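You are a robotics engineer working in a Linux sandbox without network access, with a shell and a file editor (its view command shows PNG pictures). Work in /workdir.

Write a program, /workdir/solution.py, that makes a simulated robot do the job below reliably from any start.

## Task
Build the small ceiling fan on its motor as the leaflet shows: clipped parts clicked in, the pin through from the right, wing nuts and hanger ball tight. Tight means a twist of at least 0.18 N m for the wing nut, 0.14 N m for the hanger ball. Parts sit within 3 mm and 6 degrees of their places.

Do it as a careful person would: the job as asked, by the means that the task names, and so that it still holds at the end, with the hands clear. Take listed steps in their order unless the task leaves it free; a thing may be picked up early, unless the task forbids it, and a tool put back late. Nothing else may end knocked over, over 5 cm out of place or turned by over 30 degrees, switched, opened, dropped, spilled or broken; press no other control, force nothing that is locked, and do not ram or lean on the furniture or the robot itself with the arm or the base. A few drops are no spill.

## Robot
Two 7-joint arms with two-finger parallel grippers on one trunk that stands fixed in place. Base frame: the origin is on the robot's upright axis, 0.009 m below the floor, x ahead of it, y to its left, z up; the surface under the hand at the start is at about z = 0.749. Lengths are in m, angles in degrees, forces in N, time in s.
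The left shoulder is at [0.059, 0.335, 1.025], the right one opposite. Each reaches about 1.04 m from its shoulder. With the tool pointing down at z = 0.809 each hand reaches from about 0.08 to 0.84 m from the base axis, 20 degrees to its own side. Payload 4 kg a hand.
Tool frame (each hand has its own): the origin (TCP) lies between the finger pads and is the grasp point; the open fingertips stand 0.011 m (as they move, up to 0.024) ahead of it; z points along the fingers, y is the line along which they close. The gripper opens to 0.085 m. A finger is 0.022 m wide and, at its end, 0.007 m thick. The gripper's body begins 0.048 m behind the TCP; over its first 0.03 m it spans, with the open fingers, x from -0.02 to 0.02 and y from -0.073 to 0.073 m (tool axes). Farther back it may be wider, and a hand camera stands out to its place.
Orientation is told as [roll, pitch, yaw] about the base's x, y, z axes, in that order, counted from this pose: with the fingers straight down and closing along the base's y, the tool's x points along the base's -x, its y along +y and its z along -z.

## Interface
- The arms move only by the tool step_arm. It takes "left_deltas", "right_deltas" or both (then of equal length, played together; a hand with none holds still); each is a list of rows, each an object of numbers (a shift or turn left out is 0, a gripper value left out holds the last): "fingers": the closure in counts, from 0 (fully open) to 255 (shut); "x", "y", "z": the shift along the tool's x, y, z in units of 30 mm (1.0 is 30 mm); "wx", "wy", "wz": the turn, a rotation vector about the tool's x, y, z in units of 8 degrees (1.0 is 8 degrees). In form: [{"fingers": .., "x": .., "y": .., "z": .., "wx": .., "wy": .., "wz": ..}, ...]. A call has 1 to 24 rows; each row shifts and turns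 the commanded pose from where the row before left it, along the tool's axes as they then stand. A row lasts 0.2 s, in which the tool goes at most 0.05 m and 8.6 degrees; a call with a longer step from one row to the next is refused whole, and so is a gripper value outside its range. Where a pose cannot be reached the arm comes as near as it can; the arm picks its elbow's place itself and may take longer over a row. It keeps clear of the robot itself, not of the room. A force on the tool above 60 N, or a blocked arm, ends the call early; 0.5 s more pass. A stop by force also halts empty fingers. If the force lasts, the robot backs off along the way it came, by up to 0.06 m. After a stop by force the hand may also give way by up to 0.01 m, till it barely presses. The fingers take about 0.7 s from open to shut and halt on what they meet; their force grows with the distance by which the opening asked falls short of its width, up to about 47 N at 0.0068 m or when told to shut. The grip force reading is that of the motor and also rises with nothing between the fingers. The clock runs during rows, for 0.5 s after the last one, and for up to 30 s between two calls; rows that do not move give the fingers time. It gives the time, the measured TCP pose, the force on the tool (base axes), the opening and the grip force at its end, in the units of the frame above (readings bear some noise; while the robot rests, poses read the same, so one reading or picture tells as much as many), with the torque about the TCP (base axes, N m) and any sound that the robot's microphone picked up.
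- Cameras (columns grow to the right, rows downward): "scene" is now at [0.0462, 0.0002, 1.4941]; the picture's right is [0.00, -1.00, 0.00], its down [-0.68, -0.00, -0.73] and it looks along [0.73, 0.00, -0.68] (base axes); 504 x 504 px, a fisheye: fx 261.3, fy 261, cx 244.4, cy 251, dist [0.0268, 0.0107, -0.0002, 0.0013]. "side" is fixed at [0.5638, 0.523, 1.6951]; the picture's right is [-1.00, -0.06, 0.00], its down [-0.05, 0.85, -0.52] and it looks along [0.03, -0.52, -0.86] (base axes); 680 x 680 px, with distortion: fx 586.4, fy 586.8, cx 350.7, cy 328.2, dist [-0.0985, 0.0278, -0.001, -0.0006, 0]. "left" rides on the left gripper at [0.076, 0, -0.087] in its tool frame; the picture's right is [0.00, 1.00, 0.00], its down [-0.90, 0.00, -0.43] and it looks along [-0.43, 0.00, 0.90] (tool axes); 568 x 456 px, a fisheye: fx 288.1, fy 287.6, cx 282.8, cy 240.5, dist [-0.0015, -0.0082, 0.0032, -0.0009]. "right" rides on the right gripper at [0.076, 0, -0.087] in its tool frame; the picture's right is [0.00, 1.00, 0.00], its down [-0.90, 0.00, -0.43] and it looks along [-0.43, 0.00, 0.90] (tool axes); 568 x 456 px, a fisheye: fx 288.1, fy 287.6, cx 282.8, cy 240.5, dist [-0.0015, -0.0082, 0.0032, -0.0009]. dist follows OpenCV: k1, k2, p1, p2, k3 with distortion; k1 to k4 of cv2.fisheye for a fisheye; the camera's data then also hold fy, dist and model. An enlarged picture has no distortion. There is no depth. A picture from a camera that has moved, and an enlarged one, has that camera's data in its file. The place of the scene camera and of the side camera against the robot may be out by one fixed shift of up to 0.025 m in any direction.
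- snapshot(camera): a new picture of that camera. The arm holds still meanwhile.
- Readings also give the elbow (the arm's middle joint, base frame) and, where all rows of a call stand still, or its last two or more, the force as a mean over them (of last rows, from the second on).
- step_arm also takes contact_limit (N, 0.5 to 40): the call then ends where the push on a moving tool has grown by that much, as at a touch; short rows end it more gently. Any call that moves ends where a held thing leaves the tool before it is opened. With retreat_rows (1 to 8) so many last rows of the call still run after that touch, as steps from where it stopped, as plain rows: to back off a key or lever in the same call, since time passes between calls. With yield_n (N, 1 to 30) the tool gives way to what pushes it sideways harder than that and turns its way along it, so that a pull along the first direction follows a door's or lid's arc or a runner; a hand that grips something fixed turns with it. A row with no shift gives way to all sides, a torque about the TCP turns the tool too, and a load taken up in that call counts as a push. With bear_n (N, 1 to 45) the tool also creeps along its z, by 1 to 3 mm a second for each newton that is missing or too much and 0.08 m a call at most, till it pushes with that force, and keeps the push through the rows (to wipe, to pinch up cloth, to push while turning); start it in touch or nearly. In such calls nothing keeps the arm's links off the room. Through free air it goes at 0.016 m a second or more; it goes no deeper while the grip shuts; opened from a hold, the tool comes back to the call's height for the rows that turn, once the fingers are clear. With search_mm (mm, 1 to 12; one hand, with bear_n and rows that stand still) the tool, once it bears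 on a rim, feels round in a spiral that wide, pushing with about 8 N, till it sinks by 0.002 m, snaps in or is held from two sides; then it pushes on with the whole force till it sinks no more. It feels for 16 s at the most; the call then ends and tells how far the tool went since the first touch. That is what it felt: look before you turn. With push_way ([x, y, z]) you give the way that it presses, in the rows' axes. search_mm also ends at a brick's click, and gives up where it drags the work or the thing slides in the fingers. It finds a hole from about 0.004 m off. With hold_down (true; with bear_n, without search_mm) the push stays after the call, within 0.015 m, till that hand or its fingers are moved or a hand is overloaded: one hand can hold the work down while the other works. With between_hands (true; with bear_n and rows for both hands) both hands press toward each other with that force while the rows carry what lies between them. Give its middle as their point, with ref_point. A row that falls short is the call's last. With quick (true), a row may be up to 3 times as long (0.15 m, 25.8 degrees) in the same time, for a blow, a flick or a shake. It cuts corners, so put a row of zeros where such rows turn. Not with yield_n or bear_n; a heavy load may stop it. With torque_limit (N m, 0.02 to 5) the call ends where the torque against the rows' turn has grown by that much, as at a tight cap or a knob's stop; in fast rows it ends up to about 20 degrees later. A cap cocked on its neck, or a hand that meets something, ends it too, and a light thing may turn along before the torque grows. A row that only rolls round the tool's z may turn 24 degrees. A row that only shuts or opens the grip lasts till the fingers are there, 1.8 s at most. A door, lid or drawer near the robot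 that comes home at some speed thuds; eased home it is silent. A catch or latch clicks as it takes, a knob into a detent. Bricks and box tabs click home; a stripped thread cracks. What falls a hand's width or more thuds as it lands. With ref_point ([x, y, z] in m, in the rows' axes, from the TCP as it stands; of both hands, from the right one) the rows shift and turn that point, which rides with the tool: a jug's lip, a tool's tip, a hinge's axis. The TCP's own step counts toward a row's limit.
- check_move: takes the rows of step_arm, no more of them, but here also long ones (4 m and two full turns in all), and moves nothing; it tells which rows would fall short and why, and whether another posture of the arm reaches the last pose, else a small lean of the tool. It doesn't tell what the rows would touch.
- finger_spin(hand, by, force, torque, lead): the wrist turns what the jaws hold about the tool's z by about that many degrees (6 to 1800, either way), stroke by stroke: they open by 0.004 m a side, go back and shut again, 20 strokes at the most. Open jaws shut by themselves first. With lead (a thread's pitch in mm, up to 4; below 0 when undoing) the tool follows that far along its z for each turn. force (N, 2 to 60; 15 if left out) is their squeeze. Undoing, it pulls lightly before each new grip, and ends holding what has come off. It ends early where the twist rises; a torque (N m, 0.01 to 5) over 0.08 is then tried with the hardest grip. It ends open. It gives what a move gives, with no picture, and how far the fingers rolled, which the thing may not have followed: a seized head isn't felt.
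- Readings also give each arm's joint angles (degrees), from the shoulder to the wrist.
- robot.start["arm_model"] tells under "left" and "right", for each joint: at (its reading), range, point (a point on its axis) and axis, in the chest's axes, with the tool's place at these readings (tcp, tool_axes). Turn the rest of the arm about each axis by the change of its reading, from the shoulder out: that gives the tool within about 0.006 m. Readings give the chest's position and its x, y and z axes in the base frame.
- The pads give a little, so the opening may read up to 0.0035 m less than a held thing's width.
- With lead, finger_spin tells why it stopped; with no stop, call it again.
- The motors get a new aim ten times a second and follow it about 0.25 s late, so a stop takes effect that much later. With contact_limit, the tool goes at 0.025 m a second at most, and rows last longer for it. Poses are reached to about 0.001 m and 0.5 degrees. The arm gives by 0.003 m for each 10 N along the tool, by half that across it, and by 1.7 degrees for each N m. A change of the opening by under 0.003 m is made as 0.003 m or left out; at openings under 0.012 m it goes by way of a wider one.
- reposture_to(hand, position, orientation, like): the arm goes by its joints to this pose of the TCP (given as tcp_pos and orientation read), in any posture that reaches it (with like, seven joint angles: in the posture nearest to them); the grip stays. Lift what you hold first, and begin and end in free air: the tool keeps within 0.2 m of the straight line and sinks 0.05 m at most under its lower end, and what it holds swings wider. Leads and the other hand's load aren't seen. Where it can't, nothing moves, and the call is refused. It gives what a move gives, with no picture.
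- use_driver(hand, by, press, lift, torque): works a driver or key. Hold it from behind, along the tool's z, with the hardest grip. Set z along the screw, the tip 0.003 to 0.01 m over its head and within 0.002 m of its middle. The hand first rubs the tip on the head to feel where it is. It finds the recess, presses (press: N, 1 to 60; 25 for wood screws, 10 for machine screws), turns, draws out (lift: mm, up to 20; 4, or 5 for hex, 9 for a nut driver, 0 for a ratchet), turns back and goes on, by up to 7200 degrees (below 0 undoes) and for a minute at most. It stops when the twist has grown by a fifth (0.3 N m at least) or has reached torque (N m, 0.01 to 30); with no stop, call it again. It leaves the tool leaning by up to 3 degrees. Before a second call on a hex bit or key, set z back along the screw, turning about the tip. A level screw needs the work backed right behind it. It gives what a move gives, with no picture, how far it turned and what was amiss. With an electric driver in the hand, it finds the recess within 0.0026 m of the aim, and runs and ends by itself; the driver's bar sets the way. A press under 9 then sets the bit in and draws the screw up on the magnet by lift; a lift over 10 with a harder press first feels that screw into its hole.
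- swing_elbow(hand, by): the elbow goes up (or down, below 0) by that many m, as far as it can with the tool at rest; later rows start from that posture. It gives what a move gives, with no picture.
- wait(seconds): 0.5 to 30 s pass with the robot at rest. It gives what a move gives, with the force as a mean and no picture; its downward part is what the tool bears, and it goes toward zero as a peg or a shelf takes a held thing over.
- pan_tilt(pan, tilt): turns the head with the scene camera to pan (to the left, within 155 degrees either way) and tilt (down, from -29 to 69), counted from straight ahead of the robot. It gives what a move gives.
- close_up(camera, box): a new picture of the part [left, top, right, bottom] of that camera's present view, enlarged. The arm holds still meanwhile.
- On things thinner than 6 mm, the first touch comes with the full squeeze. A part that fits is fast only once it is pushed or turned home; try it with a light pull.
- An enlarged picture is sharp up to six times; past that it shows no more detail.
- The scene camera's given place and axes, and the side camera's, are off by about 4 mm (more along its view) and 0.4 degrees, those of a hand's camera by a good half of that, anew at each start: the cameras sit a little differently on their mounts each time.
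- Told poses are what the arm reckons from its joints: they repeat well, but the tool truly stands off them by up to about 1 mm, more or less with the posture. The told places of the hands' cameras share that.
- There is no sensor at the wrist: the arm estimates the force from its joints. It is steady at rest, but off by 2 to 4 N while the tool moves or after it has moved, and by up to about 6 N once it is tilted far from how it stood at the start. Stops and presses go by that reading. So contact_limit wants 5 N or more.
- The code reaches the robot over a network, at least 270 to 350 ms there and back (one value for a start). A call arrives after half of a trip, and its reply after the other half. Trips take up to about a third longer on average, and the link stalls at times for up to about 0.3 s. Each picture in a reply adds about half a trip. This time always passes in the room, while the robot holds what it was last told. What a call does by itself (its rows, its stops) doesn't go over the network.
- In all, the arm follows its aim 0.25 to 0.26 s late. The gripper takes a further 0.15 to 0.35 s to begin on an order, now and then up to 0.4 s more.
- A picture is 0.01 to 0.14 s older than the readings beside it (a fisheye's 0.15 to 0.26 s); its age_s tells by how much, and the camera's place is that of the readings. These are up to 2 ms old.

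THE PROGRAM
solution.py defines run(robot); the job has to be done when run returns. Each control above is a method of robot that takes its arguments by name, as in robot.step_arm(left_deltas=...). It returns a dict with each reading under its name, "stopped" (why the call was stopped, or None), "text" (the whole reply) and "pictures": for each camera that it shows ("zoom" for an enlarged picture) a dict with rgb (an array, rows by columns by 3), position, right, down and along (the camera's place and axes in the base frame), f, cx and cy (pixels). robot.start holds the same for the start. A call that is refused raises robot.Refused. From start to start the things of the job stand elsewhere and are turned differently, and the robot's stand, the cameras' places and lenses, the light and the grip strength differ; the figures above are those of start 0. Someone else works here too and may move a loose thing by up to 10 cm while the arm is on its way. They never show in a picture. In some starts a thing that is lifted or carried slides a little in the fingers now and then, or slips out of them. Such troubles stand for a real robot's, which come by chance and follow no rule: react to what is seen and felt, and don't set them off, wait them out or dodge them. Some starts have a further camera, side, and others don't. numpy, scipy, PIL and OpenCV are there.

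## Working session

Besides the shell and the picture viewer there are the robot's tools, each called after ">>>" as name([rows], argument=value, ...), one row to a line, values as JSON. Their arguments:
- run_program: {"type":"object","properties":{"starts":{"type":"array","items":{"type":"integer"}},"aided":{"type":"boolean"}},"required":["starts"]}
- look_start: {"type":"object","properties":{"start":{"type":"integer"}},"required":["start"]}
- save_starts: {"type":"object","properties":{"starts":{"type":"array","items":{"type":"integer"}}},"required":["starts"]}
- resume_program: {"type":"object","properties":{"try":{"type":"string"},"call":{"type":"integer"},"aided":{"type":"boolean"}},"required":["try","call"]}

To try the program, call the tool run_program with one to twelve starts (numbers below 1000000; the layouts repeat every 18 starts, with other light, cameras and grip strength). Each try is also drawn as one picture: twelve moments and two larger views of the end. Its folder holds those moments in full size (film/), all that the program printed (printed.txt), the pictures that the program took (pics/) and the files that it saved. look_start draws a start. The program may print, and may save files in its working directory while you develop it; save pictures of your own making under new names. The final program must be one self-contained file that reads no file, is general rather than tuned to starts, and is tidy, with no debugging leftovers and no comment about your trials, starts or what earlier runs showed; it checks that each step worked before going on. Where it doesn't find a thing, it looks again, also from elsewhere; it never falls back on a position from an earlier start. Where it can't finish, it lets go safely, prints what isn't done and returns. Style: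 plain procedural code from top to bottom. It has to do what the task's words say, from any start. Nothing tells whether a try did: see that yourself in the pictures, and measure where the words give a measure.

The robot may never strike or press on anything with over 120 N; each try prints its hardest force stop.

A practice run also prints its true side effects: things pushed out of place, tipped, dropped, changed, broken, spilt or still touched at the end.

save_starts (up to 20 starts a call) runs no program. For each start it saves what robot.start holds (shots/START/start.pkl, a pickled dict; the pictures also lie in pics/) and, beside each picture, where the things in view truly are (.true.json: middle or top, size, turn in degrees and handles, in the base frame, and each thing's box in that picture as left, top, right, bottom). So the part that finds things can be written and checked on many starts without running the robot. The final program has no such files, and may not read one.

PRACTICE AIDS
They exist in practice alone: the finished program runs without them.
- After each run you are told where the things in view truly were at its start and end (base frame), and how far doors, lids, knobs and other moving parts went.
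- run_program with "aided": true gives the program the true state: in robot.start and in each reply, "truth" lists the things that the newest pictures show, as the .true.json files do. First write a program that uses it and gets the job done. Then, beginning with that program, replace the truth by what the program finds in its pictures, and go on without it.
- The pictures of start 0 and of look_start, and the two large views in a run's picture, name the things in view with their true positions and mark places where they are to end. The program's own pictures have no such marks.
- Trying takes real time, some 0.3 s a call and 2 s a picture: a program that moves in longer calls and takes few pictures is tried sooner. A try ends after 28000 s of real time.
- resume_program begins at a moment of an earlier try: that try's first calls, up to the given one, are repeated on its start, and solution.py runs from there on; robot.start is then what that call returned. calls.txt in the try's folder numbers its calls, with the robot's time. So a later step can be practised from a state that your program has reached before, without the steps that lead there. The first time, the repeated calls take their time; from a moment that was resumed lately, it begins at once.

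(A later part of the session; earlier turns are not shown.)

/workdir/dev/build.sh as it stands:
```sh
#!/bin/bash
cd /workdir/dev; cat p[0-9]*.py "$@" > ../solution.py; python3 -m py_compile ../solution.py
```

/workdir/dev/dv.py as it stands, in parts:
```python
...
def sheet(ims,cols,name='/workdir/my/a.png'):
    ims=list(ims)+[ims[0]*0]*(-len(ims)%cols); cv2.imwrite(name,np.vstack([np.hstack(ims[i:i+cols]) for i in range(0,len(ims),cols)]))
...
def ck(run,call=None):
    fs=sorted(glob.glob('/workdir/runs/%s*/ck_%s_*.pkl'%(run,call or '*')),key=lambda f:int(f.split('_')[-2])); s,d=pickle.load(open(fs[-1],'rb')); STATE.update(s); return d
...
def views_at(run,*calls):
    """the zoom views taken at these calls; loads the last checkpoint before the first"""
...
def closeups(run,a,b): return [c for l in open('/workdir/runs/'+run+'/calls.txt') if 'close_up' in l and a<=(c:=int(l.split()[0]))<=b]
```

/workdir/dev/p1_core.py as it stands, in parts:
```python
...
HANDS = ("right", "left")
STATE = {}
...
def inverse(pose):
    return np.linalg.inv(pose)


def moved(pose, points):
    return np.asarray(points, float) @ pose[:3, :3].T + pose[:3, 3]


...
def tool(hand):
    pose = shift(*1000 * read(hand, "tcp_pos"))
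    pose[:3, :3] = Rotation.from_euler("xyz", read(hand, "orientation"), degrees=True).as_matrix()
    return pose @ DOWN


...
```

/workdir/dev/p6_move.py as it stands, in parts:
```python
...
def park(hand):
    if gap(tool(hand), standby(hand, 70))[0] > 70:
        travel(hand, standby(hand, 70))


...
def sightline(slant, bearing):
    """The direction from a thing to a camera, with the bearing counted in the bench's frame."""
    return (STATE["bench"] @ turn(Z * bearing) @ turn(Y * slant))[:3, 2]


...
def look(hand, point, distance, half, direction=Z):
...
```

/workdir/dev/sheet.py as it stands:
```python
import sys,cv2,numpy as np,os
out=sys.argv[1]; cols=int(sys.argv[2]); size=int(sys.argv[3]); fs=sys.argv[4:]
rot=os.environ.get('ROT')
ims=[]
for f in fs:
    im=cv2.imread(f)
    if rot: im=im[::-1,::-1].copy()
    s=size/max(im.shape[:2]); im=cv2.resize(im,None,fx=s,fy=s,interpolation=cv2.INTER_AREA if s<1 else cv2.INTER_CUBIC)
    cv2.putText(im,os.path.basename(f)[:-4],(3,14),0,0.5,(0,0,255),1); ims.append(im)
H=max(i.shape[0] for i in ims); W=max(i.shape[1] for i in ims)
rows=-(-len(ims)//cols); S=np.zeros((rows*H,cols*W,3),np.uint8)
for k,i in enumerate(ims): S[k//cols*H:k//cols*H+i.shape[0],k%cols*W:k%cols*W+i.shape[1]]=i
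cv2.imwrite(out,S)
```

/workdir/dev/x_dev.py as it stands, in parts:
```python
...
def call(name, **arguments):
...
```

```bash
cd /workdir; cat dev/p5_see.py; sed -n 1,176p dev/p3_models.py
```

```text
# ---------------------------------------------------------------- finding things in pictures

LOOKS_LIKE = {"wood": [], "blue": [], "orange": ["blue", "wood"], "brass": ["wood", "orange"],
              "black": ["blue", "steel"], "steel": ["blue", "black", "wood", "orange", "brass"]}


def colour_masks(view):
    """Masks of the parts' colours, judged against the bench's green as this camera first saw it."""
    tones = np.log(view["rgb"] + 8)
    if view["camera"] not in STATE["greens"]:
        greens = tones[(tones[..., 1] - tones[..., 0] > 0.02) & (tones[..., 1] - tones[..., 2] > -0.12)]
        STATE["greens"][view["camera"]] = np.median(greens[greens[:, 1] >= np.median(greens[:, 1])], 0)
    red, light, blue = np.moveaxis(tones - STATE["greens"][view["camera"]], -1, 0)
    red, blue = red - light, blue - light
    masks = {"blue": blue > 0.2 + 0.2 * red, "orange": (red > 0.62) & (red - 0.5 * blue + 0.4 * light > 0.85),
             "brass": (blue < -0.25) & (red < 0.15 - 0.7 * blue) & (red < 0.66)}
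    masks["wood"] = (red - blue > 0.33) & ~masks["orange"] & ~masks["brass"]
    plain = ~np.any(list(masks.values()), 0)
    masks["black"] = plain & (light < np.minimum(-1.2 + 4 * red, -0.4))
    masks["steel"] = plain & ((red + blue > 0.2) | (light > 0.4) | (light < -1.0))
    masks["white"] = (red > 0.12) & (light > -0.1)
    return masks


def paint(corners, size):
    """A mask of the triangles, whose corners are given in pixels."""
    mask = np.zeros(size, np.uint8)
    for face in np.round(np.clip(corners, -2000, 2000) * 16).astype(np.int32):
        cv2.fillConvexPoly(mask, face, 1, shift=4)
    return mask


def silhouette(view, solids, margin=0):
    faces = np.concatenate([np.zeros((0, 3, 3)), *solids])
    faces = faces[moved(inverse(view["pose"]), faces)[..., 2].min(1) > 10]
    mask = paint(project(view, faces), view["rgb"].shape[:2])
    return cv2.dilate(mask, np.ones((2 * margin + 1,) * 2, np.uint8)) > 0


def cast(view, points, height):
    """Where the rays from the camera through the points meet the level plane at this height."""
    eye = view["pose"][:3, 3]
    return eye + (points - eye) * (height - eye[2]) / np.minimum(points[..., 2:] - eye[2], -1e-6)


def seen_at(view, pixels, height):
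    rays = (np.asarray(pixels, float) - view["centre"]) / view["f"]
    return cast(view, moved(view["pose"], np.concatenate([rays, np.ones_like(rays[..., :1])], -1)), height)


def match(view, evidence, model, poses, middle, radius, cell):
    """Slides the model's silhouette, in each pose, over the evidence (1 for the thing, -1 against, 0 unknown).

    The poses stand at the middle; this gives each one's best place within the radius and its score (up to 1).
    """
    shadows = [(cast(view, moved(pose, model["faces"]), middle[2]) - middle)[..., 1::-1] / cell for pose in poses]
    size, slide = min(int(np.abs(shadows).max()) + 5, 150), int(radius / cell) + 1
    ticks = np.arange(-size - slide, size + slide + 1) * cell
    pixels = project(view, middle + np.stack([*np.meshgrid(ticks, ticks, indexing="ij"), 0 * np.diag(ticks)], -1))
    flat = sample(evidence.astype(np.float32), pixels) * in_picture(view, pixels, 0)
    found = []
    for pose, shadow in zip(poses, shadows):
        inside = paint(shadow + size, (2 * size + 1,) * 2).astype(np.float32)
        around = cv2.dilate(inside, np.ones((7, 7), np.uint8)) - inside
        scores = cv2.matchTemplate(flat, 0.65 * inside / inside.sum() - 0.35 * around / around.sum(), cv2.TM_CCORR)
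        _, score, _, (column, row) = cv2.minMaxLoc(scores)
        found.append((shift((row - slide) * cell, (column - slide) * cell) @ pose, score))
    return found


def match_motor(view, height):
    """The likeliest pose of the motor with its top at this height, and its score."""
    masks = colour_masks(view)
    middle = seen_at(view, np.array(view["rgb"].shape[1::-1]) / 2, height)
    poses = [shift(*middle) @ turn(Z * yaw) for yaw in range(0, 90, 3)]
    pose, score = max(match(view, 2.0 * masks["blue"] - 1, MOTOR, poses, middle, 320, 2), key=second)
    warmth, clip = view["rgb"][..., 0] - view["rgb"][..., 2], level(oblong(15, 29, 6, 6) - [26, 0], 4)
    poses = [pose @ turn(Z * 90 * quarter) for quarter in range(4)]
    return max(poses, key=lambda pose: sample(warmth, project(view, moved(pose, clip))[None]).mean()), score


def middle_of(name, pose):
    return moved(pose, PARTS[name]["middle"])


def solid_of(thing):
    return moved(thing["pose"], PARTS[thing["name"]]["model"]["faces"])


def fixed_solids():
    return [moved(STATE["motor"], MOTOR["faces"]), moved(STATE["bench"], JIG["faces"])]


def evidence_for(name, view, others, keen=False):
    """1 where the view has the part's colour, -1 where not, 0 where a known thing accounts for what shows.

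    Shade and glare can give paint and wood that colour; a keen search counts it in front of them all the same.
    """
    colour, (motor, jig) = PARTS[name]["colour"], fixed_solids()
    alike = {colour, *LOOKS_LIKE[colour]} - ({"blue", "wood"} - {colour} if keen else set())
    layers = [(jig, "steel"), (motor, "blue")]
    for thing in sorted(others, key=lambda thing: thing["pose"][2, 3]):
        layers.append((solid_of(thing), PARTS[thing["name"]]["colour"]))
        if thing["name"] == "yoke cover" and "black" in alike:
            layers.append((moved(thing["pose"], lathe([(12, 40), (12, 55)])), "black"))
    layers.append((motor[MOTOR["faces"][..., 2].max(1) > 1], colour))
    accounted, screened = np.zeros((2, *view["rgb"].shape[:2]))
    for solid, hue in layers:
        patch = silhouette(view, [solid], 3 * (hue in alike))
        accounted[patch], screened[patch] = hue in alike, 0.5
    beyond = [moved(STATE["leaflet"] @ shift(-6), LEAFLET["faces"] * 1.03),
              *(moved(STATE["bench"], box(-400, -236, y, y + 100, -1, 0)) for y in range(-800, 800, 100))]
    evidence = np.where(colour_masks(view)[colour], 1 - accounted, screened - 1)
    return evidence * ~silhouette(view, view["gripper"] + beyond, 4)


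def agreement(name, pose, view, evidence):
    inside = silhouette(view, [moved(pose, PARTS[name]["model"]["faces"])])
    shown = in_picture(view, project(view, moved(pose, PARTS[name]["model"]["points"]))).mean()
    return evidence[inside].mean() * shown if inside.any() else 0.0


def recognise(name, views, evidence, pixel, radius, floor, hunches=()):
    """The part's likeliest pose near the pixel of the first view, resting at about this height, and its merit."""
    kind, view, guesses = PARTS[name], views[0], []
    for rest in kind["rests"]:
        middle = seen_at(view, pixel, floor + middle_of(name, rest)[2])
        poses = [shift(*middle[:2], floor) @ turn(Z * yaw) @ rest for yaw in range(0, 360, 10)]
        found = match(view, evidence, kind["model"], poses, middle, radius, kind["radius"] / 36)
        scores = np.array([score for _, score in found])
        peaks = np.flatnonzero((scores == ndimage.maximum_filter(scores, 7, mode="wrap")) & (scores > 0.15))
        guesses += [found[i][0] for i in peaks[np.argsort(-scores[peaks])[:3]]]
    best = (None, -1.0)
    for guess in [*hunches, *guesses]:
        pose, support = fit(kind["model"], guess, views, [4, 4, 3, 4, 4, 8], len(views) + 0.5 + kind["radius"] / 25,
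                            blockers=fixed_solids() if hunches else ())
        best = max(best, (pose, support + 0.5 * agreement(name, pose, view, evidence)), key=second)
    return best


def blob_poses(name, views, evidences, middle, count=150):
    """Poses near the middle, turned any way, whose silhouettes best cover the evidence in all the views."""
    kind, random = PARTS[name], STATE["random"]
    points, cells = random.choice(kind["model"]["cloud"], 500) - kind["middle"], int(16 + 320 / kind["radius"])
    maps = [cv2.resize(evidence, (cells, cells), interpolation=cv2.INTER_AREA) for evidence in evidences]
    turns, places = Rotation.from_quat(random.normal(size=(count, 4))).as_matrix(), np.tile(middle, (count, 1))
    best = np.full(count, -np.inf)
    for stride in np.geomspace(8, 0.5, 120):
        new_turns = Rotation.from_rotvec(random.normal(0, stride / 12, (count, 3))).as_matrix() @ turns
        new_places, scores = places + random.normal(0, stride, (count, 3)), 0
        clouds = points @ new_turns.swapaxes(1, 2) + new_places[:, None]
        for view, evidence in zip(views, maps):
            columns, rows = (project(view, clouds) * cells / len(view["rgb"])).astype(int).clip(0, cells - 1).T
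            covers = np.zeros((count, cells, cells))
            covers[np.arange(count), rows, columns] = 1
            scores += np.sum(covers * evidence, (1, 2))
        gain = scores > best
        turns[gain], places[gain], best[gain] = new_turns[gain], new_places[gain], scores[gain]
    poses = np.tile(np.eye(4), (count, 1, 1))
    poses[:, :3, :3], poses[:, :3, 3] = turns, places
    return poses[np.argsort(-best)[:40]] @ shift(*-kind["middle"])


def recognise_tumbled(name, views, others, middle):
    """The likeliest pose of a part that may lie any way near the middle, and its support."""
    evidences, random, found = [evidence_for(name, view, others, True) for view in views], STATE["random"], []
    guesses = blob_poses(name, views, evidences, middle)
    blockers = fixed_solids() + [solid_of(thing) for thing in others if thing["fitted"]]
    for _ in range(4):
        for guess in guesses:
            pose, support = fit(PARTS[name]["model"], guess, views, [8, 8, 8, 20, 20, 20], 4, blockers=blockers)
            share = np.mean([agreement(name, pose, *pair) for pair in zip(views, evidences)])
            framed = all(in_picture(view, project(view, middle_of(name, pose))) for view in views)
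            found.append((pose, support * framed + min(share - 0.15, 0)))
        guesses = [shift(*random.normal(0, 1.5, 3)) @ about(middle_of(name, pose), random.normal(0, 10, 3)) @ pose
                   for pose, _ in 2 * sorted(found, key=second)[-15:]]
    return max(found, key=second)


def spot_stood_rod(view, others):
    pose, support = fit(PARTS["downrod"]["model"], STATE["bench"] @ ROD_STAND, [view], [1, 1, 0.3, 1.5, 1.5, 0.1],
                        blockers=fixed_solids())
    share = agreement("downrod", pose, view, evidence_for("downrod", view, others))
    return [(pose, 2.0 + support)] if support > 0.3 and share > 0.15 else []


def spot(name, view, others, keen):
    """All that looks like this part in the view, on the bench or up on the fan, as poses with their merits."""
    kind, evidence, found = PARTS[name], evidence_for(name, view, others, keen), []
    fan = np.concatenate(fixed_solids()[:1] + [solid_of(thing) for thing in others if thing["fitted"]])
    floors, eye = (STATE["bench"][2, 3] + kind["perch"], STATE["motor"][2, 3] + 3), view["pose"][:3, 3]
    scale = view["f"] / (eye[2] - floors[0])
    density = cv2.GaussianBlur((evidence > 0).astype(np.float32), (0, 0), kind["radius"] * scale / 5)
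    for _ in range(8):
        _, peak, _, pixel = cv2.minMaxLoc(density)
        if peak < 0.2:
            break
        floor = floors[int(hidden(eye, seen_at(view, [pixel], floors[1] - 15), fan)[0])]
        pose, merit = recognise(name, [view], evidence, pixel, kind["radius"], floor)
        cv2.circle(density, pixel, int(0.6 * kind["radius"] * scale), 0, -1)
        if merit > (0.35 if keen else 0.5):
            found.append((pose, merit))
            solid = [moved(pose, kind["model"]["faces"])]
            density[silhouette(view, solid, int(kind["radius"] * scale / 5))] = 0
            evidence[silhouette(view, solid, 1)] = 0
    return found + (spot_stood_rod(view, others) if name == "downrod" else [])


def match_leaflet(view):
    """The pose of the leaflet's board, from the head's picture in which the motor was found."""
    motor, _ = match_motor(view, STATE["motor"][2, 3])
    view = view | {"pose": shift(*STATE["motor"][:3, 3] - motor[:3, 3]) @ view["pose"]}
    evidence = 2.0 * ndimage.binary_fill_holes(colour_masks(view)["white"]) - 1
    poses = [STATE["bench"] @ shift(250) @ turn(Z * yaw) for yaw in range(-30, 31, 3)]
    pose, _ = max(match(view, evidence, LEAFLET, poses, poses[0][:3, 3], 300, 6), key=second)
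    return fit(LEAFLET, pose, [view], [15, 15, 0.01, 0.01, 0.01, 4], 15)[0]


def overlap(a, b):
    """Whether two things are so near that they must be one and the same."""
    reach = max(np.sort(np.ptp(PARTS[thing["name"]]["model"]["points"], axis=0))[1] for thing in (a, b))
    return np.linalg.norm(middle_of(a["name"], a["pose"])[:2] - middle_of(b["name"], b["pose"])[:2]) < 0.5 * reach + 4


def take_stock(views, refuted, keen):
    """The things in the views that are neither known nor refuted. Look-alikes compete for each place."""
    things = list(STATE["things"])
    for names in (["blade"], ["yoke cover", "canopy"], ["clamp", "downrod"], ["hanger ball", "capacitor"],
                  ["terminal block"], ["pin"], ["wing nut"]):
        seen = [{"name": name, "pose": pose, "merit": merit} for name in names if missing(name, things)
                for view in views for pose, merit in spot(name, view, things, keen)]
        for thing in sorted(seen, key=lambda thing: -thing["merit"]):
            rivals = [rival for rival in things if rival["name"] in names]
            rivals += [rival for rival in refuted if rival["name"] == thing["name"]]
            if missing(thing["name"], things) and not any(overlap(thing, rival) for rival in rivals):
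                things.append(thing | dict.fromkeys(("sure", "handled", "fast", "fitted"), False))
    return things[len(STATE["things"]):]


def missing(name, things):
    return PARTS[name]["count"] - sum(thing["name"] == name for thing in things)


# ---------------------------------------------------------------- the motor, its jig and the parts

MOTOR_HEIGHT, STUD_HEIGHT, DOWEL_PITCH = 53.0, 20.8, 17.5
ARMS = [turn(Z * angle) @ shift(86) for angle in (45, -45, 135, -135)]
ROD_STAND = shift(-35, -245, 6)


def socket(x, length, width, height, wall):
    steps = [(0, 0), (0, height), (wall, height), (2 * wall, height - 0.7 * wall), (2 * wall, 0), (0, 0)]
    return loft([level(oblong(length - inset, width - inset) + [x, 0], z) for inset, z in steps], caps=False)


def motor_shape():
    """The origin is the middle of the motor's top, with the black clip toward +x."""
    pegs = [moved(arm @ shift(x), lathe([(2.5, 0.1), (2.5, height - 1.5), (1.5, height)], 12))
            for arm in ARMS for x, height in ((-DOWEL_PITCH, 10.4), (0, STUD_HEIGHT), (DOWEL_PITCH, 10.4))]
    sockets = [socket(0, 27.2, 17.1, 32, 3.4), socket(-26, 16.8, 30.8, 6, 2), socket(26, 16.8, 30.8, 6, 2)]
    irons = [moved(arm @ shift(-10.2, 0, -3), rounded_box(74, 29.8, 6, 0.8)) for arm in ARMS]
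    housing = lathe([(54.6, -18), (54.6, -2.2), (53.9, -0.7), (52.4, 0.05)], 48)
    return shape(sockets + pegs, irons + [housing], spacing=1.5)


def jig_shape():
    """The cradle and the racks that are bolted down round it; the origin is on the bench under the motor."""
    def post(x, y, radius, height):
        return prism(circle(radius, 8) + [x, y], 0, height)

    spoke = [box(-30, 114, -10, 10, 0, 4), post(57, 0, 4, 8), post(102, 0, 4.5, 52),
             post(-27, 19.4, 4, 50), post(-27, -19.4, 4, 50)]
    cradle = [moved(arm, solid) for arm in ARMS for solid in spoke] + [lathe([(66, 0), (66, 5), (56, 5), (56, 36)])]
    blade_rack = [box(-182, 142, 252, 277, 0, 4), box(-182, 142, 376, 397, 0, 4)]
    for x in (-155, -65, 25, 115):
        blade_rack += [box(x - 12, x + 12, 245, 285, 0, 16), post(x, 387, 5, 15)]
    blade_rack += [post(x, y, 4, 8) for x in (-110, 70) for y in (265, 387)]
    clamp_rack = [box(103, 137, -430, -218, 0, 4), box(108, 114, -430, -218, 0, 14), box(126, 132, -430, -218, 0, 14)]
    rod_stand = [box(-60, -10, -361, -225, 0, 4), box(-49, -21, -254, -236, 0, 30), post(-35, -286, 4, 8),
                 box(-43, -27, -324, -306, 0, 22), box(-38, -32, -341, -335, 0, 12)]
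    return shape(cradle + blade_rack + clamp_rack + rod_stand, spacing=2)


def three_holes(thickness):
    return [(x, z, 2.95 if x else 3.35, facing) for x in (-DOWEL_PITCH, 0, DOWEL_PITCH)
            for z, facing in ((0, -1), (thickness, 1))]


def blade_shape():
    stations = [(-26, 22, 0), (31.6, 22, 0), (53, 27.7, 4.5), (74, 31.8, 9), (105, 35.6, 9), (130, 36.9, 9),
                (143, 36.55, 9), (154, 32.3, 9), (161.6, 23.1, 9), (164.1, 11.3, 9)]
    rings = [moved(shift(x, 0, 2.45) @ turn(X * twist) @ turn(Y * 90), level(oblong(4.9, 2 * half), 0))
             for x, half, twist in stations]
    return shape([loft(rings)], holes=three_holes(4.9), spacing=1.5)


def nut_shape():
    wing = [(6.6, 3.4), (14.8, 6.7), (15.6, 15.2), (13.9, 17.3), (9.3, 17.3), (5.1, 8.6)]
    return shape([lathe([(2.85, 0), (6.7, 0), (6.4, 8.05), (2.85, 8.05), (2.85, 0)]),
                  *(loft([[(x, side * y, z) for y, z in wing] for x in (-1.8, 1.8)]) for side in (1, -1))])


def block_shape(height, radius):
    return shape([moved(shift(0, 0, height / 2), rounded_box(12.2, 26, height, radius))])


def turned_shape(*profile):
    return shape([lathe([*profile, profile[0]], 36)], spacing=2)


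def rod_shape():
    tube = [(10.3, 33.4), (10.3, 111.2), (5.7, 111.2), (5.7, 123.7), (4.7, 124.7)]
    bore = moved(shift(0, 0, 18.8) @ turn(X * 90), lathe([(3.3, -4.15), (3.3, 4.15)], 16))
    return shape([lathe(tube), box(-9.9, 9.9, -4.1, 4.1, 0, 33.4), bore], spacing=1.5)


def pin_shape():
    profile = [(5.5, -14), (6.3, -13.2), (6.3, -0.6), (5.7, 0), (2.6, 0), (2.6, 29), (1.8, 30)]
    return shape([moved(turn(Y * 90), lathe(profile))])


def grips(anchor, width, leans, depths, spins=(0,), cost=0.0, seats=True, corners=True):
    """Grips that close along the anchor's y, leaning about it, with the fingertips so deep past it.

    With corners, the anchor may also lie near a corner of the pads. Only grips that seat may fit the part.
    """
    return [{"pose": turn(Z * spin) @ anchor @ turn(Y * lean) @ turn(Z * flip) @ DOWN
             @ shift(side * (11 - depth), 0, depth - fingertip(width)),
             "width": width, "seats": seats, "cost": cost + 7 / depth + 0.3 * abs(side)}
            for spin in spins for lean in leans for flip in (0, 180) for depth in depths
            for side in ((0, -1, 1) if corners else (0,))]


def part(model, colour, count, rests, holds, perch=0.0, layings=None):
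    """Rests are the turns in which the part can lie, layings those in which it may be put down.

    Perch is how high above the bench it mostly lies.
    """
    corners = model["faces"].reshape(-1, 3)
    middle = (corners.min(0) + corners.max(0)) / 2

    def on_floor(turns):
        return [shift(0, 0, -moved(pose, corners - middle)[:, 2].min()) @ pose @ shift(*-middle) for pose in turns]

    return {"model": model, "colour": colour, "count": count, "perch": perch, "middle": middle,
            "radius": np.linalg.norm(corners - middle, axis=1).max(), "grips": holds,
            "rests": on_floor(rests), "layings": on_floor(layings or rests[:2])}


def span(limit, pitch=10):
    return range(-limit, limit + 1, pitch)


MOTOR, JIG = motor_shape(), jig_shape()
LEAFLET = shape([loft([[(0, y, 0), (220, y, 0), (150, y, 260)] for y in (-210, 210)])], spacing=6)
UPRIGHT, LYING, INVERTED, ON_END = turn(Y * 0), turn(Y * 90), turn(Y * 180), turn(X * 90)
BALL_GRIPS = grips(shift(0, 0, 18), 40, span(30), (8,), range(0, 180, 15), corners=False)
PARTS = {
    "blade": part(
        blade_shape(), "wood", 4, [turn(X * -6)], perch=8,
        holds=[hold for x in (17, 0, -14) for hold in grips(shift(x, 0, 4.5), 44, span(50), (3, 8), cost=(17 - x) / 40)]
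        + grips(shift(128, 0, 4.5) @ turn(X * 9), 74, span(50), (3,), cost=4, seats=False)),
    "yoke cover": part(
        turned_shape((44.55, 0), (44.55, 30), (17.05, 44.2), (17.05, 55.3), (11.25, 55.3), (11.25, 42), (41.5, 28),
                     (41.5, 0)), "blue", 1, [UPRIGHT],
        grips(shift(0, 0, 52), 34, span(40), (5,), range(0, 180, 15), corners=False)),
    "canopy": part(
        turned_shape((11.6, 0), (22, 0), (43.9, 13.55), (48.05, 33.75), (45, 33.75), (41.6, 15.8), (21.7, 3),
                     (11.6, 3)), "blue", 1, [UPRIGHT],
        grips(shift(0, 45.8, 30) @ turn(X * -11), 4, span(20), (10,), range(0, 360, 15), corners=False)),
    "downrod": part(
        rod_shape(), "blue", 1, [LYING @ turn(Z * roll) for roll in (0, 90, 45, 135)],
        grips(shift(0, 0, 98), 21, span(30), (14,), range(0, 180, 30), corners=False)
        + grips(shift(0, 0, 90), 21, (-55, -40, 40, 55), (6,), range(0, 180, 10), cost=1)
        + grips(shift(0, 0, 65), 21, range(60, 121, 15), (6,), range(0, 360, 10), seats=False, corners=False),
        layings=[LYING @ turn(Z * roll) for roll in range(0, 180, 10)]),
    "clamp": part(
        shape([prism(oblong(49.8, 22, 8, 5), 0, 6)], holes=three_holes(6)), "blue", 4, [UPRIGHT], perch=14,
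        holds=grips(shift(0, 0, 5.5), 22, span(40, 5), (3, 4.5))
        + grips(shift(0, 0, 5.5) @ turn(Z * 90), 50, span(40, 5), (3, 4.5), cost=1)),
    "hanger ball": part(
        turned_shape((6.35, 0), (11.9, 0), (17.4, 5), (20, 12.2), (20, 24), (6.35, 24)), "black", 1,
        [UPRIGHT, INVERTED, LYING], BALL_GRIPS
        + grips(shift(0, 0, 17), 40, range(45, 316, 15), (7,), range(0, 180, 15), cost=2, seats=False, corners=False),
        layings=[tilt @ turn(Z * spin) for tilt in (UPRIGHT, turn(Y * 85)) for spin in (0, 45, 90, 135)]),
    "capacitor": part(
        block_shape(21.9, 0.9), "black", 1, [LYING, UPRIGHT, ON_END],
        grips(shift(0, 0, 17), 26, span(130), (3, 8))),
    "terminal block": part(
        block_shape(19.05, 1.2), "orange", 1, [LYING, UPRIGHT, ON_END],
        grips(shift(0, 0, 16), 26, span(130), (3, 8))),
    "pin": part(
        pin_shape(), "brass", 1, [UPRIGHT, turn(Y * -90)], grips(shift(-7), 12.6, span(60), (3.5, 5))
        + grips(shift(14), 5.2, span(40), (3.5,), cost=2, seats=False), layings=[UPRIGHT]),
    "wing nut": part(
        nut_shape(), "steel", 4, [UPRIGHT, turn(Y * 117), *(LYING @ turn(Z * roll) for roll in (0, -18, 18))],
        grips(shift(0, 0, 14), 31, span(170), (2, 3.5, 5.5, 9)), layings=[turn(Y * tilt) for tilt in (0, 0, 20, 117)]),
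}


def gripper_boxes(width):
    """One half (y > 0) of the gripper in the tool frame, as rows of x0, x1, y0, y1, z0, z1."""
    pad, tip = width / 2, fingertip(width)
    return np.array([(-11, 11, pad, pad + 7.3, tip - 38, tip), (-9, 9, pad, pad + 12.5, tip - 38, tip - 6.5),
                     (-14, 14, pad, pad + 20, tip - 45, tip - 28), (-19.5, 19.5, pad, pad + 30, -50, tip - 38),
                     (-20, 20, 0, 64 + pad / 4.5, -80, -48), (-55, 20, 0, 19, -118, -80),
                     (-38, 38, 0, 64, -100, -78), (-40, 100, 0, 24, -118, -78), (-46, 82, 0, 46, -340, -100)])


def gripper_solid(width):
    return np.concatenate([box(x0, x1, side * y0, side * y1, z0, z1)
                           for x0, x1, y0, y1, z0, z1 in gripper_boxes(width)[:5] for side in (1, -1)])


def gripper_points(width, count=2):
    return np.array([(x, side * y, z) for x0, x1, y0, y1, z0, z1 in gripper_boxes(width) for side in (1, -1)
                     for x in np.linspace(x0, x1, count) for y in (y0, y1) for z in np.linspace(z0, z1, count)])
```

```bash
cd /workdir; ./Q 032 16 1900 2200 | head -60; ls runs/032_start16 | grep -v "^k\|^ck" ; ls runs/032_start16/film
```

```text
1906 inspect canopy False 1.07 0.57 [-0.03 0.18 0.04] low -0.11 tilt 0.09
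1915 sway 0.42 [0.81 0.37 -0.12] [0.2 0.09 120. ]
1920 pick canopy right lean 14.82 support 0.50 shift [0. 0.06 0.06]
1923 shut [0.02 0.19 0.27] [2. 0.5 2. ] 4.80 4 46.3
1926 load canopy 0.35 0.57 [0.34 0.31 0.43] [-1.75 0.4 -0.1 ] w 4.80 0
1931 load canopy 0.57 0.56 [0.03 0.06 -0.01] [0.12 0.01 0.01] w 4.80 0
1939 let go canopy 0.52 (0.48 0.29) 0.61
1940 FITTED canopy [-0.24 -1.19 0.61] 0.02 failures 0
1949 inspect hanger ball False 0.93 0.50 [0.01 0.11 -0.2 ] low -0.42 tilt 0.43
1958 sway 0.48 [0.62 0.38 -0.13] [-0.01 0.1 120. ]
1964 pick hanger ball right lean 10.00 support 0.58 shift [0.08 -0.38 0.02]
1968 shut [-0.09 0.45 0.28] [0.5 -0.6 3.1] 38.90 40 47.6
1971 load hanger ball 0.35 0.61 [0.38 -0. 0.11] [-0.68 -0.23 -0.13] w 38.90 0
1973 STOPPED step_arm row 11 (right hand): the held thing left the tool
1973 SOUND heard thud
1973 FAILED advance (hanger ball) the hanger ball has slipped out
2171 FAILED advance (hanger ball) no hanger ball is to be seen
calls.txt
end.pkl
film
film.png
log.txt
pics
printed.txt
solution.py
00_0s.png
01_114s.png
02_263s.png
03_634s.png
04_1083s.png
05_1693s.png
06_2313s.png
07_3160s.png
08_3882s.png
09_4775s.png
10_5579s.png
11_6709s.png
```

```bash
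cd /workdir; sed -n 1968,1976p runs/032_start16/calls.txt | cut -c1-400; grep -n "1973\|1971" runs/032_start16/log.txt | head; ls runs/032_start16/pics | wc -l; ls runs/032_start16/pics | sed -n '560,640p' | grep png | head -50; grep -n "def " dev/dv.py; tail -30 runs/032_start16/printed.txt | cut -c1-300
```

```text
1968 3565.4 s step_arm
1969 3566.7 s step_arm
1970 3568.0 s wait
1971 3568.3 s close_up
1972 3569.9 s wait
1973 3572.7 s step_arm
1974 3573.7 s step_arm
1975 3578.7 s step_arm
1976 3580.7 s step_arm
678:1083 t1971 feel None [-0.34  0.21 -0.49] [0.6 1.1 1.3] {}
1230:1971 t3568 load hanger ball  0.35 0.61 [ 0.38 -0.    0.11] [-0.68 -0.23 -0.13] w 38.90 0
1232:1973 t3573 STOPPED step_arm stopped in row 11 (right hand): the held thing left the tool; the commanded pose is now the measured one
1233:1973 t3573 SOUND heard thud
1234:1973 t3573 FAILED advance (hanger ball) the hanger ball has slipped out
1235:1973 t3573 == CHECKPOINT step
1394
2540_zoom.png
2544_zoom.png
2548_zoom.png
254_zoom.png
2552_zoom.png
2559_zoom.png
2566_zoom.png
2570_zoom.png
2574_zoom.png
2578_zoom.png
2582_zoom.png
2588_zoom.png
2592_zoom.png
2596_zoom.png
2600_zoom.png
2604_zoom.png
2608_zoom.png
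2615_zoom.png
2619_zoom.png
2623_zoom.png
2627_zoom.png
262_zoom.png
2631_zoom.png
2637_zoom.png
2642_zoom.png
2646_zoom.png
2650_zoom.png
2657_zoom.png
2661_zoom.png
2665_zoom.png
2669_zoom.png
2673_zoom.png
2677_zoom.png
2684_zoom.png
2688_zoom.png
268_zoom.png
2692_zoom.png
2696_zoom.png
2700_zoom.png
2704_zoom.png
2708_zoom.png
4:def overlay(view,items,size=None,blockers=()):
10:def sheet(ims,cols,name='/workdir/my/a.png'):
12:def desc(T): return '%s tilt %.1f yaw %.1f'%(T[:3,3],between(T[:3,2],Z),heading(T[:3,0]))
13:def fit_dims(make,dims,groups,spreads=(1.0,.6,.4,.25,.2,.15),vs=0.3,prior=2.0):
38:def load(n):
41:def fl(v): return v|{'rgb':v['rgb'].astype(np.float32)}
42:def pic(v,size=None):
46:def prep(v):
50:def setup(n):
55:def check(things,truth):
62:def why(t,place,ways=None):
74:def runview(run,k,C=np.eye(4),hand='right'):
78:def ck(run,call=None):
80:def note(*a): print(*a)
81:def keep(*a): pass
82:def topview(extra=(),size=520,half=330):
89:def views_at(run,*calls):
99:def closeups(run,a,b): return [c for l in open('/workdir/runs/'+run+'/calls.txt') if 'close_up' in l and a<=(c:=int(l.split()[0]))<=b]
Setback: the blade had to be drawn out first.
Setback: the blade had to be drawn out first.
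Setback: the blade had to be drawn out first.
Setback: the fingers did not get hold of the blade.
Setback: the fingers did not get hold of the clamp.
Setback: the clamp has slipped out.
Setback: the wing nut is not yet tight.
Setback: the wing nut is not yet tight.
Setback: the wing nut is not yet tight.
Setback: the wing nut is not yet tight.
Setback: the wing nut has shifted in the fingers.
Setback: the hanger ball has slipped out.
Setback: no hanger ball is to be seen.
Setback: no hanger ball is to be seen.
Setback: no hanger ball is to be seen.
Setback: no hanger ball is to be seen.
Setback: no hanger ball is to be seen.
Setback: no hanger ball is to be seen.
Setback: no hanger ball is to be seen.
Setback: no hanger ball is to be seen.
Setback: no hanger ball is to be seen.
Not done: hanger ball.
```

```bash
cd /workdir; sed -n 74,100p dev/dv.py; python3 -c "
from PIL import Image
import glob
for f in sorted(glob.glob('runs/032_start16/film/*'))[7:9]: print(f, Image.open(f).size)
print(Image.open('runs/032_start16/film.png').size)"; ls runs/032_start16/pics | grep -v zoom | head
```

```text
def runview(run,k,C=np.eye(4),hand='right'):
    f=sorted(glob.glob('/workdir/runs/%s*/pics/*zoom.png'%run))[k] if isinstance(k,int) else glob.glob('/workdir/runs/%s*/pics/%s_zoom.png'%(run,k))[0]
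    j=json.load(open(f[:-3]+'json')); j={a:np.array(b) if isinstance(b,list) else b for a,b in j.items()}
    return view_of(j|{'rgb':cv2.imread(f)[:,:,::-1]},C)|{'camera':hand}
def ck(run,call=None):
    fs=sorted(glob.glob('/workdir/runs/%s*/ck_%s_*.pkl'%(run,call or '*')),key=lambda f:int(f.split('_')[-2])); s,d=pickle.load(open(fs[-1],'rb')); STATE.update(s); return d
def note(*a): print(*a)
def keep(*a): pass
def topview(extra=(),size=520,half=330):
    im=np.full((size,size,3),230,np.uint8); B=inverse(STATE['bench']); items=[(moved(STATE['bench'],JIG['faces']),(150,150,150)),(moved(STATE['motor'],MOTOR['faces']),(180,90,40)),(moved(STATE['leaflet'],LEAFLET['faces']),(255,255,255))]
    C={'wood':(60,110,170),'blue':(200,80,30),'black':(20,20,20),'orange':(0,120,255),'brass':(0,200,220),'steel':(0,0,255)}
    items+=[(solid_of(t),C[PARTS[t['name']]['colour']]) for t in STATE['things']]+[(e,(0,160,0)) for e in extra]
    F=[(f[:,2].max(),f,c) for s,c in items for f in moved(B,s)]
    for z,f,c in sorted(F,key=lambda x:x[0]): cv2.fillConvexPoly(im,np.round((size/2-f[:,1::-1]*size/2/half)*16).astype(np.int32),tuple(int(v*(0.7+0.3*min(z,80)/80)) for v in c),cv2.LINE_AA,4)
    return im
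def views_at(run,*calls):
    """the zoom views taken at these calls; loads the last checkpoint before the first"""
    d='/workdir/runs/'+run; cs=[int(l.split()[0]) for l in open(d+'/calls.txt') if 'close_up' in l]; fs=sorted(glob.glob(d+'/pics/*zoom.png'),key=lambda f:int(f.split('/')[-1].split('_')[0]))
    k=max((f for f in glob.glob(d+'/ck_*.pkl') if int(f.split('_')[-2])<calls[0]),key=lambda f:int(f.split('_')[-2])); STATE.update(pickle.load(open(k,'rb'))[0]); V=[]
    cs=cs[len(cs)-len(fs):]
    for c in calls:
        f=fs[cs.index(c)]; j={a:np.array(b) if isinstance(b,list) else b for a,b in json.load(open(f[:-3]+'json')).items()}
        h=j.get('of') or j.get('camera'); h=h if h in HANDS else min(STATE['hands'],key=lambda h:np.linalg.norm(1000*j['position']-shoulder(h)))
        V.append(view_of(j|{'rgb':cv2.imread(f)[:,:,::-1]},STATE['correction'][h])|{'camera':h})
    return V
def closeups(run,a,b): return [c for l in open('/workdir/runs/'+run+'/calls.txt') if 'close_up' in l and a<=(c:=int(l.split()[0]))<=b]
runs/032_start16/film/07_3160s.png (640, 400)
runs/032_start16/film/08_3882s.png (640, 400)
(1280, 1000)
000_left.json
000_left.png
000_right.json
000_right.png
000_scene.json
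000_scene.png
000_side.json
000_side.png
```

```bash
cd /workdir; cat > /tmp/a.py <<'E'
from dv import *
cs=closeups('032_start16',1973,2040)[:15]
print(cs)
V=views_at('032_start16',*cs)
print(moved(inverse(STATE['bench']),tool('right')[:3,3]))
ck('032_start16',1972); print(moved(inverse(STATE['bench']),tool('right')[:3,3]))
sheet([cv2.resize(np.ascontiguousarray(v['rgb'][:,:,::-1].clip(0,255).astype('uint8')),(330,330)) for v in V],5)
E
./P /tmp/a.py
```

```text
[1980, 1984, 1988, 1992, 1996, 2000, 2004, 2008, 2012, 2020, 2024, 2028, 2032, 2036, 2040]
[  13.58 -318.56  232.74]
[ -32.52 -456.69   56.84]
```

View /workdir/my/a.png

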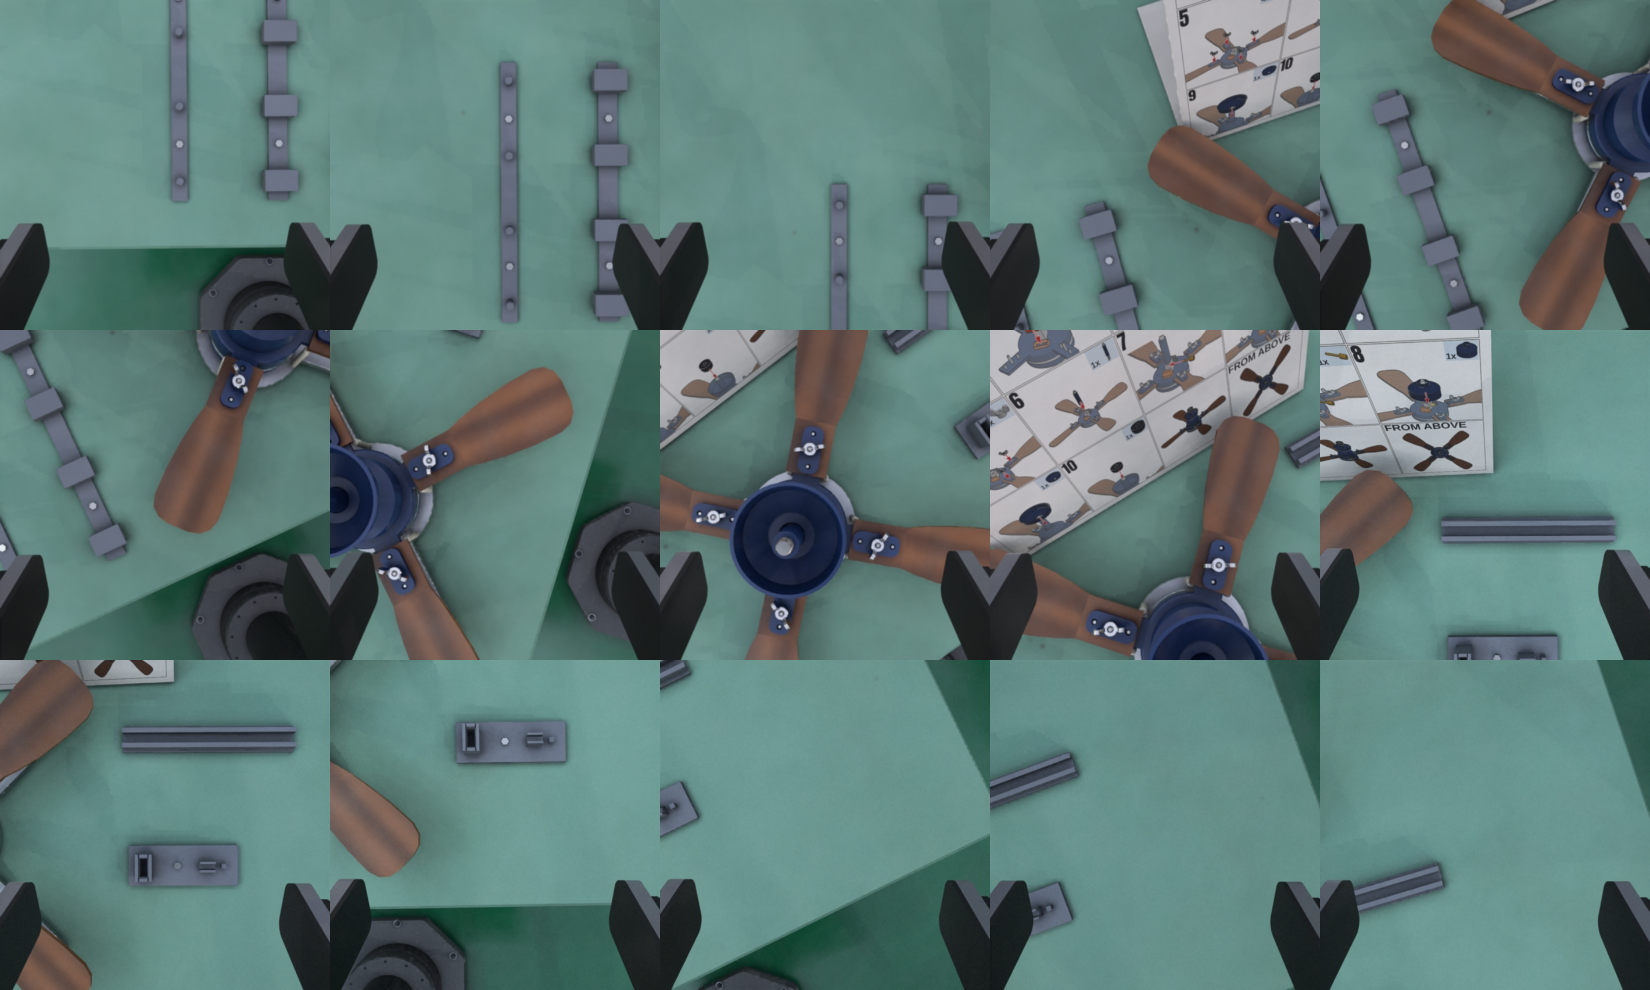

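```bash
cd /workdir; cat > dev/e7.py <<'E'
def experiment():
    for h in HANDS: park(h)
    call("snapshot", camera="side")
    for pan in (-40, 0, 40):
        call("pan_tilt", pan=pan, tilt=45)
        call("close_up", camera="scene", box=[94, 101, 394, 401])
    for h, y in (("right", -400), ("left", 400)):
        look(h, moved(STATE["bench"], [330, y/4, 0]), 420, 400, sightline(55, -110 if y < 0 else 110))
        call("snapshot", camera=h)
    print(' \n'*1200)
E
dev/build.sh x_dev.py e7.py
```

```text
(no output)
```

>>> resume_program(try="032_start16", call=1973, aided=true)

```text
start 16: the program ran to its end; ended at 3614 s after 22 calls; force stops 0; side effects: none; picture: runs/033_start16/film.png
truly, at the start (base frame, m): small blade middle [0.482, 0.211, 0.749], turned 81.0 degrees; blade clamp middle [0.782, -0.343, 0.759], turned 3.0 degrees; small blade middle [0.618, 0.24, 0.761], turned 88.0 degrees; blade clamp middle [0.773, -0.389, 0.759], turned -3.0 degrees; small blade middle [0.708, 0.237, 0.761], turned 88.0 degrees; blade clamp middle [0.774, -0.455, 0.759], turned -4.0 degrees; small blade middle [0.887, 0.24, 0.749], turned -125.0 degrees; blade clamp middle [0.773, -0.508, 0.759], turned -2.0 degrees; short downrod middle [0.625, -0.339, 0.811], turned -92.0 degrees; clevis pin middle [0.617, -0.275, 0.749], turned 75.0 degrees; yoke cover middle [0.495, -0.297, 0.77], turned -101.0 degrees; ceiling canopy middle [0.484, -0.472, 0.759], turned 146.0 degrees; wing nut middle [0.702, -0.322, 0.749], turned 70.0 degrees; wing nut middle [0.67, -0.273, 0.751], turned -8.0 degrees; wing nut middle [0.724, -0.448, 0.749], turned -93.0 degrees; wing nut middle [0.823, -0.557, 0.749], turned 140.0 degrees
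truly, at the end (base frame, m): small blade middle [0.774, -0.21, 0.798], turned -49.0 degrees; blade clamp middle [0.728, -0.159, 0.803], turned -47.0 degrees; small blade middle [0.785, 0.008, 0.798], turned 41.0 degrees; blade clamp middle [0.733, -0.037, 0.803], turned 41.0 degrees; small blade middle [0.567, 0.02, 0.798], turned 131.0 degrees; blade clamp middle [0.607, -0.153, 0.803], turned 43.0 degrees; small blade middle [0.556, -0.2, 0.798], turned -137.0 degrees; blade clamp middle [0.612, -0.032, 0.803], turned -49.0 degrees; short downrod middle [0.67, -0.096, 0.858], turned 88.0 degrees; yoke cover middle [0.671, -0.095, 0.823], turned 56.0 degrees; ceiling canopy middle [0.671, -0.096, 0.868], turned -117.0 degrees; wing nut middle [0.607, -0.154, 0.815], turned -70.0 degrees; wing nut middle [0.728, -0.159, 0.815], turned 60.0 degrees; wing nut middle [0.733, -0.037, 0.815], turned -117.0 degrees; wing nut middle [0.612, -0.032, 0.815], turned 176.0 degrees; hanger ball middle [0.957, -0.324, 0.757], turned -147.0 degrees
```

```bash
cd /workdir; ls runs/033_start16/pics/*.png; python3 dev/sheet.py my/a.png 3 480 $(ls runs/033_start16/pics/*.png | tail -8 | sed -n '1p;2p;3p;5p;6p;7p')
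```

```text
runs/033_start16/pics/2053_side.png
runs/033_start16/pics/2055_zoom.png
runs/033_start16/pics/2057_zoom.png
runs/033_start16/pics/2059_zoom.png
runs/033_start16/pics/2063_zoom.png
runs/033_start16/pics/2064_right.png
runs/033_start16/pics/2071_zoom.png
runs/033_start16/pics/2072_left.png
```

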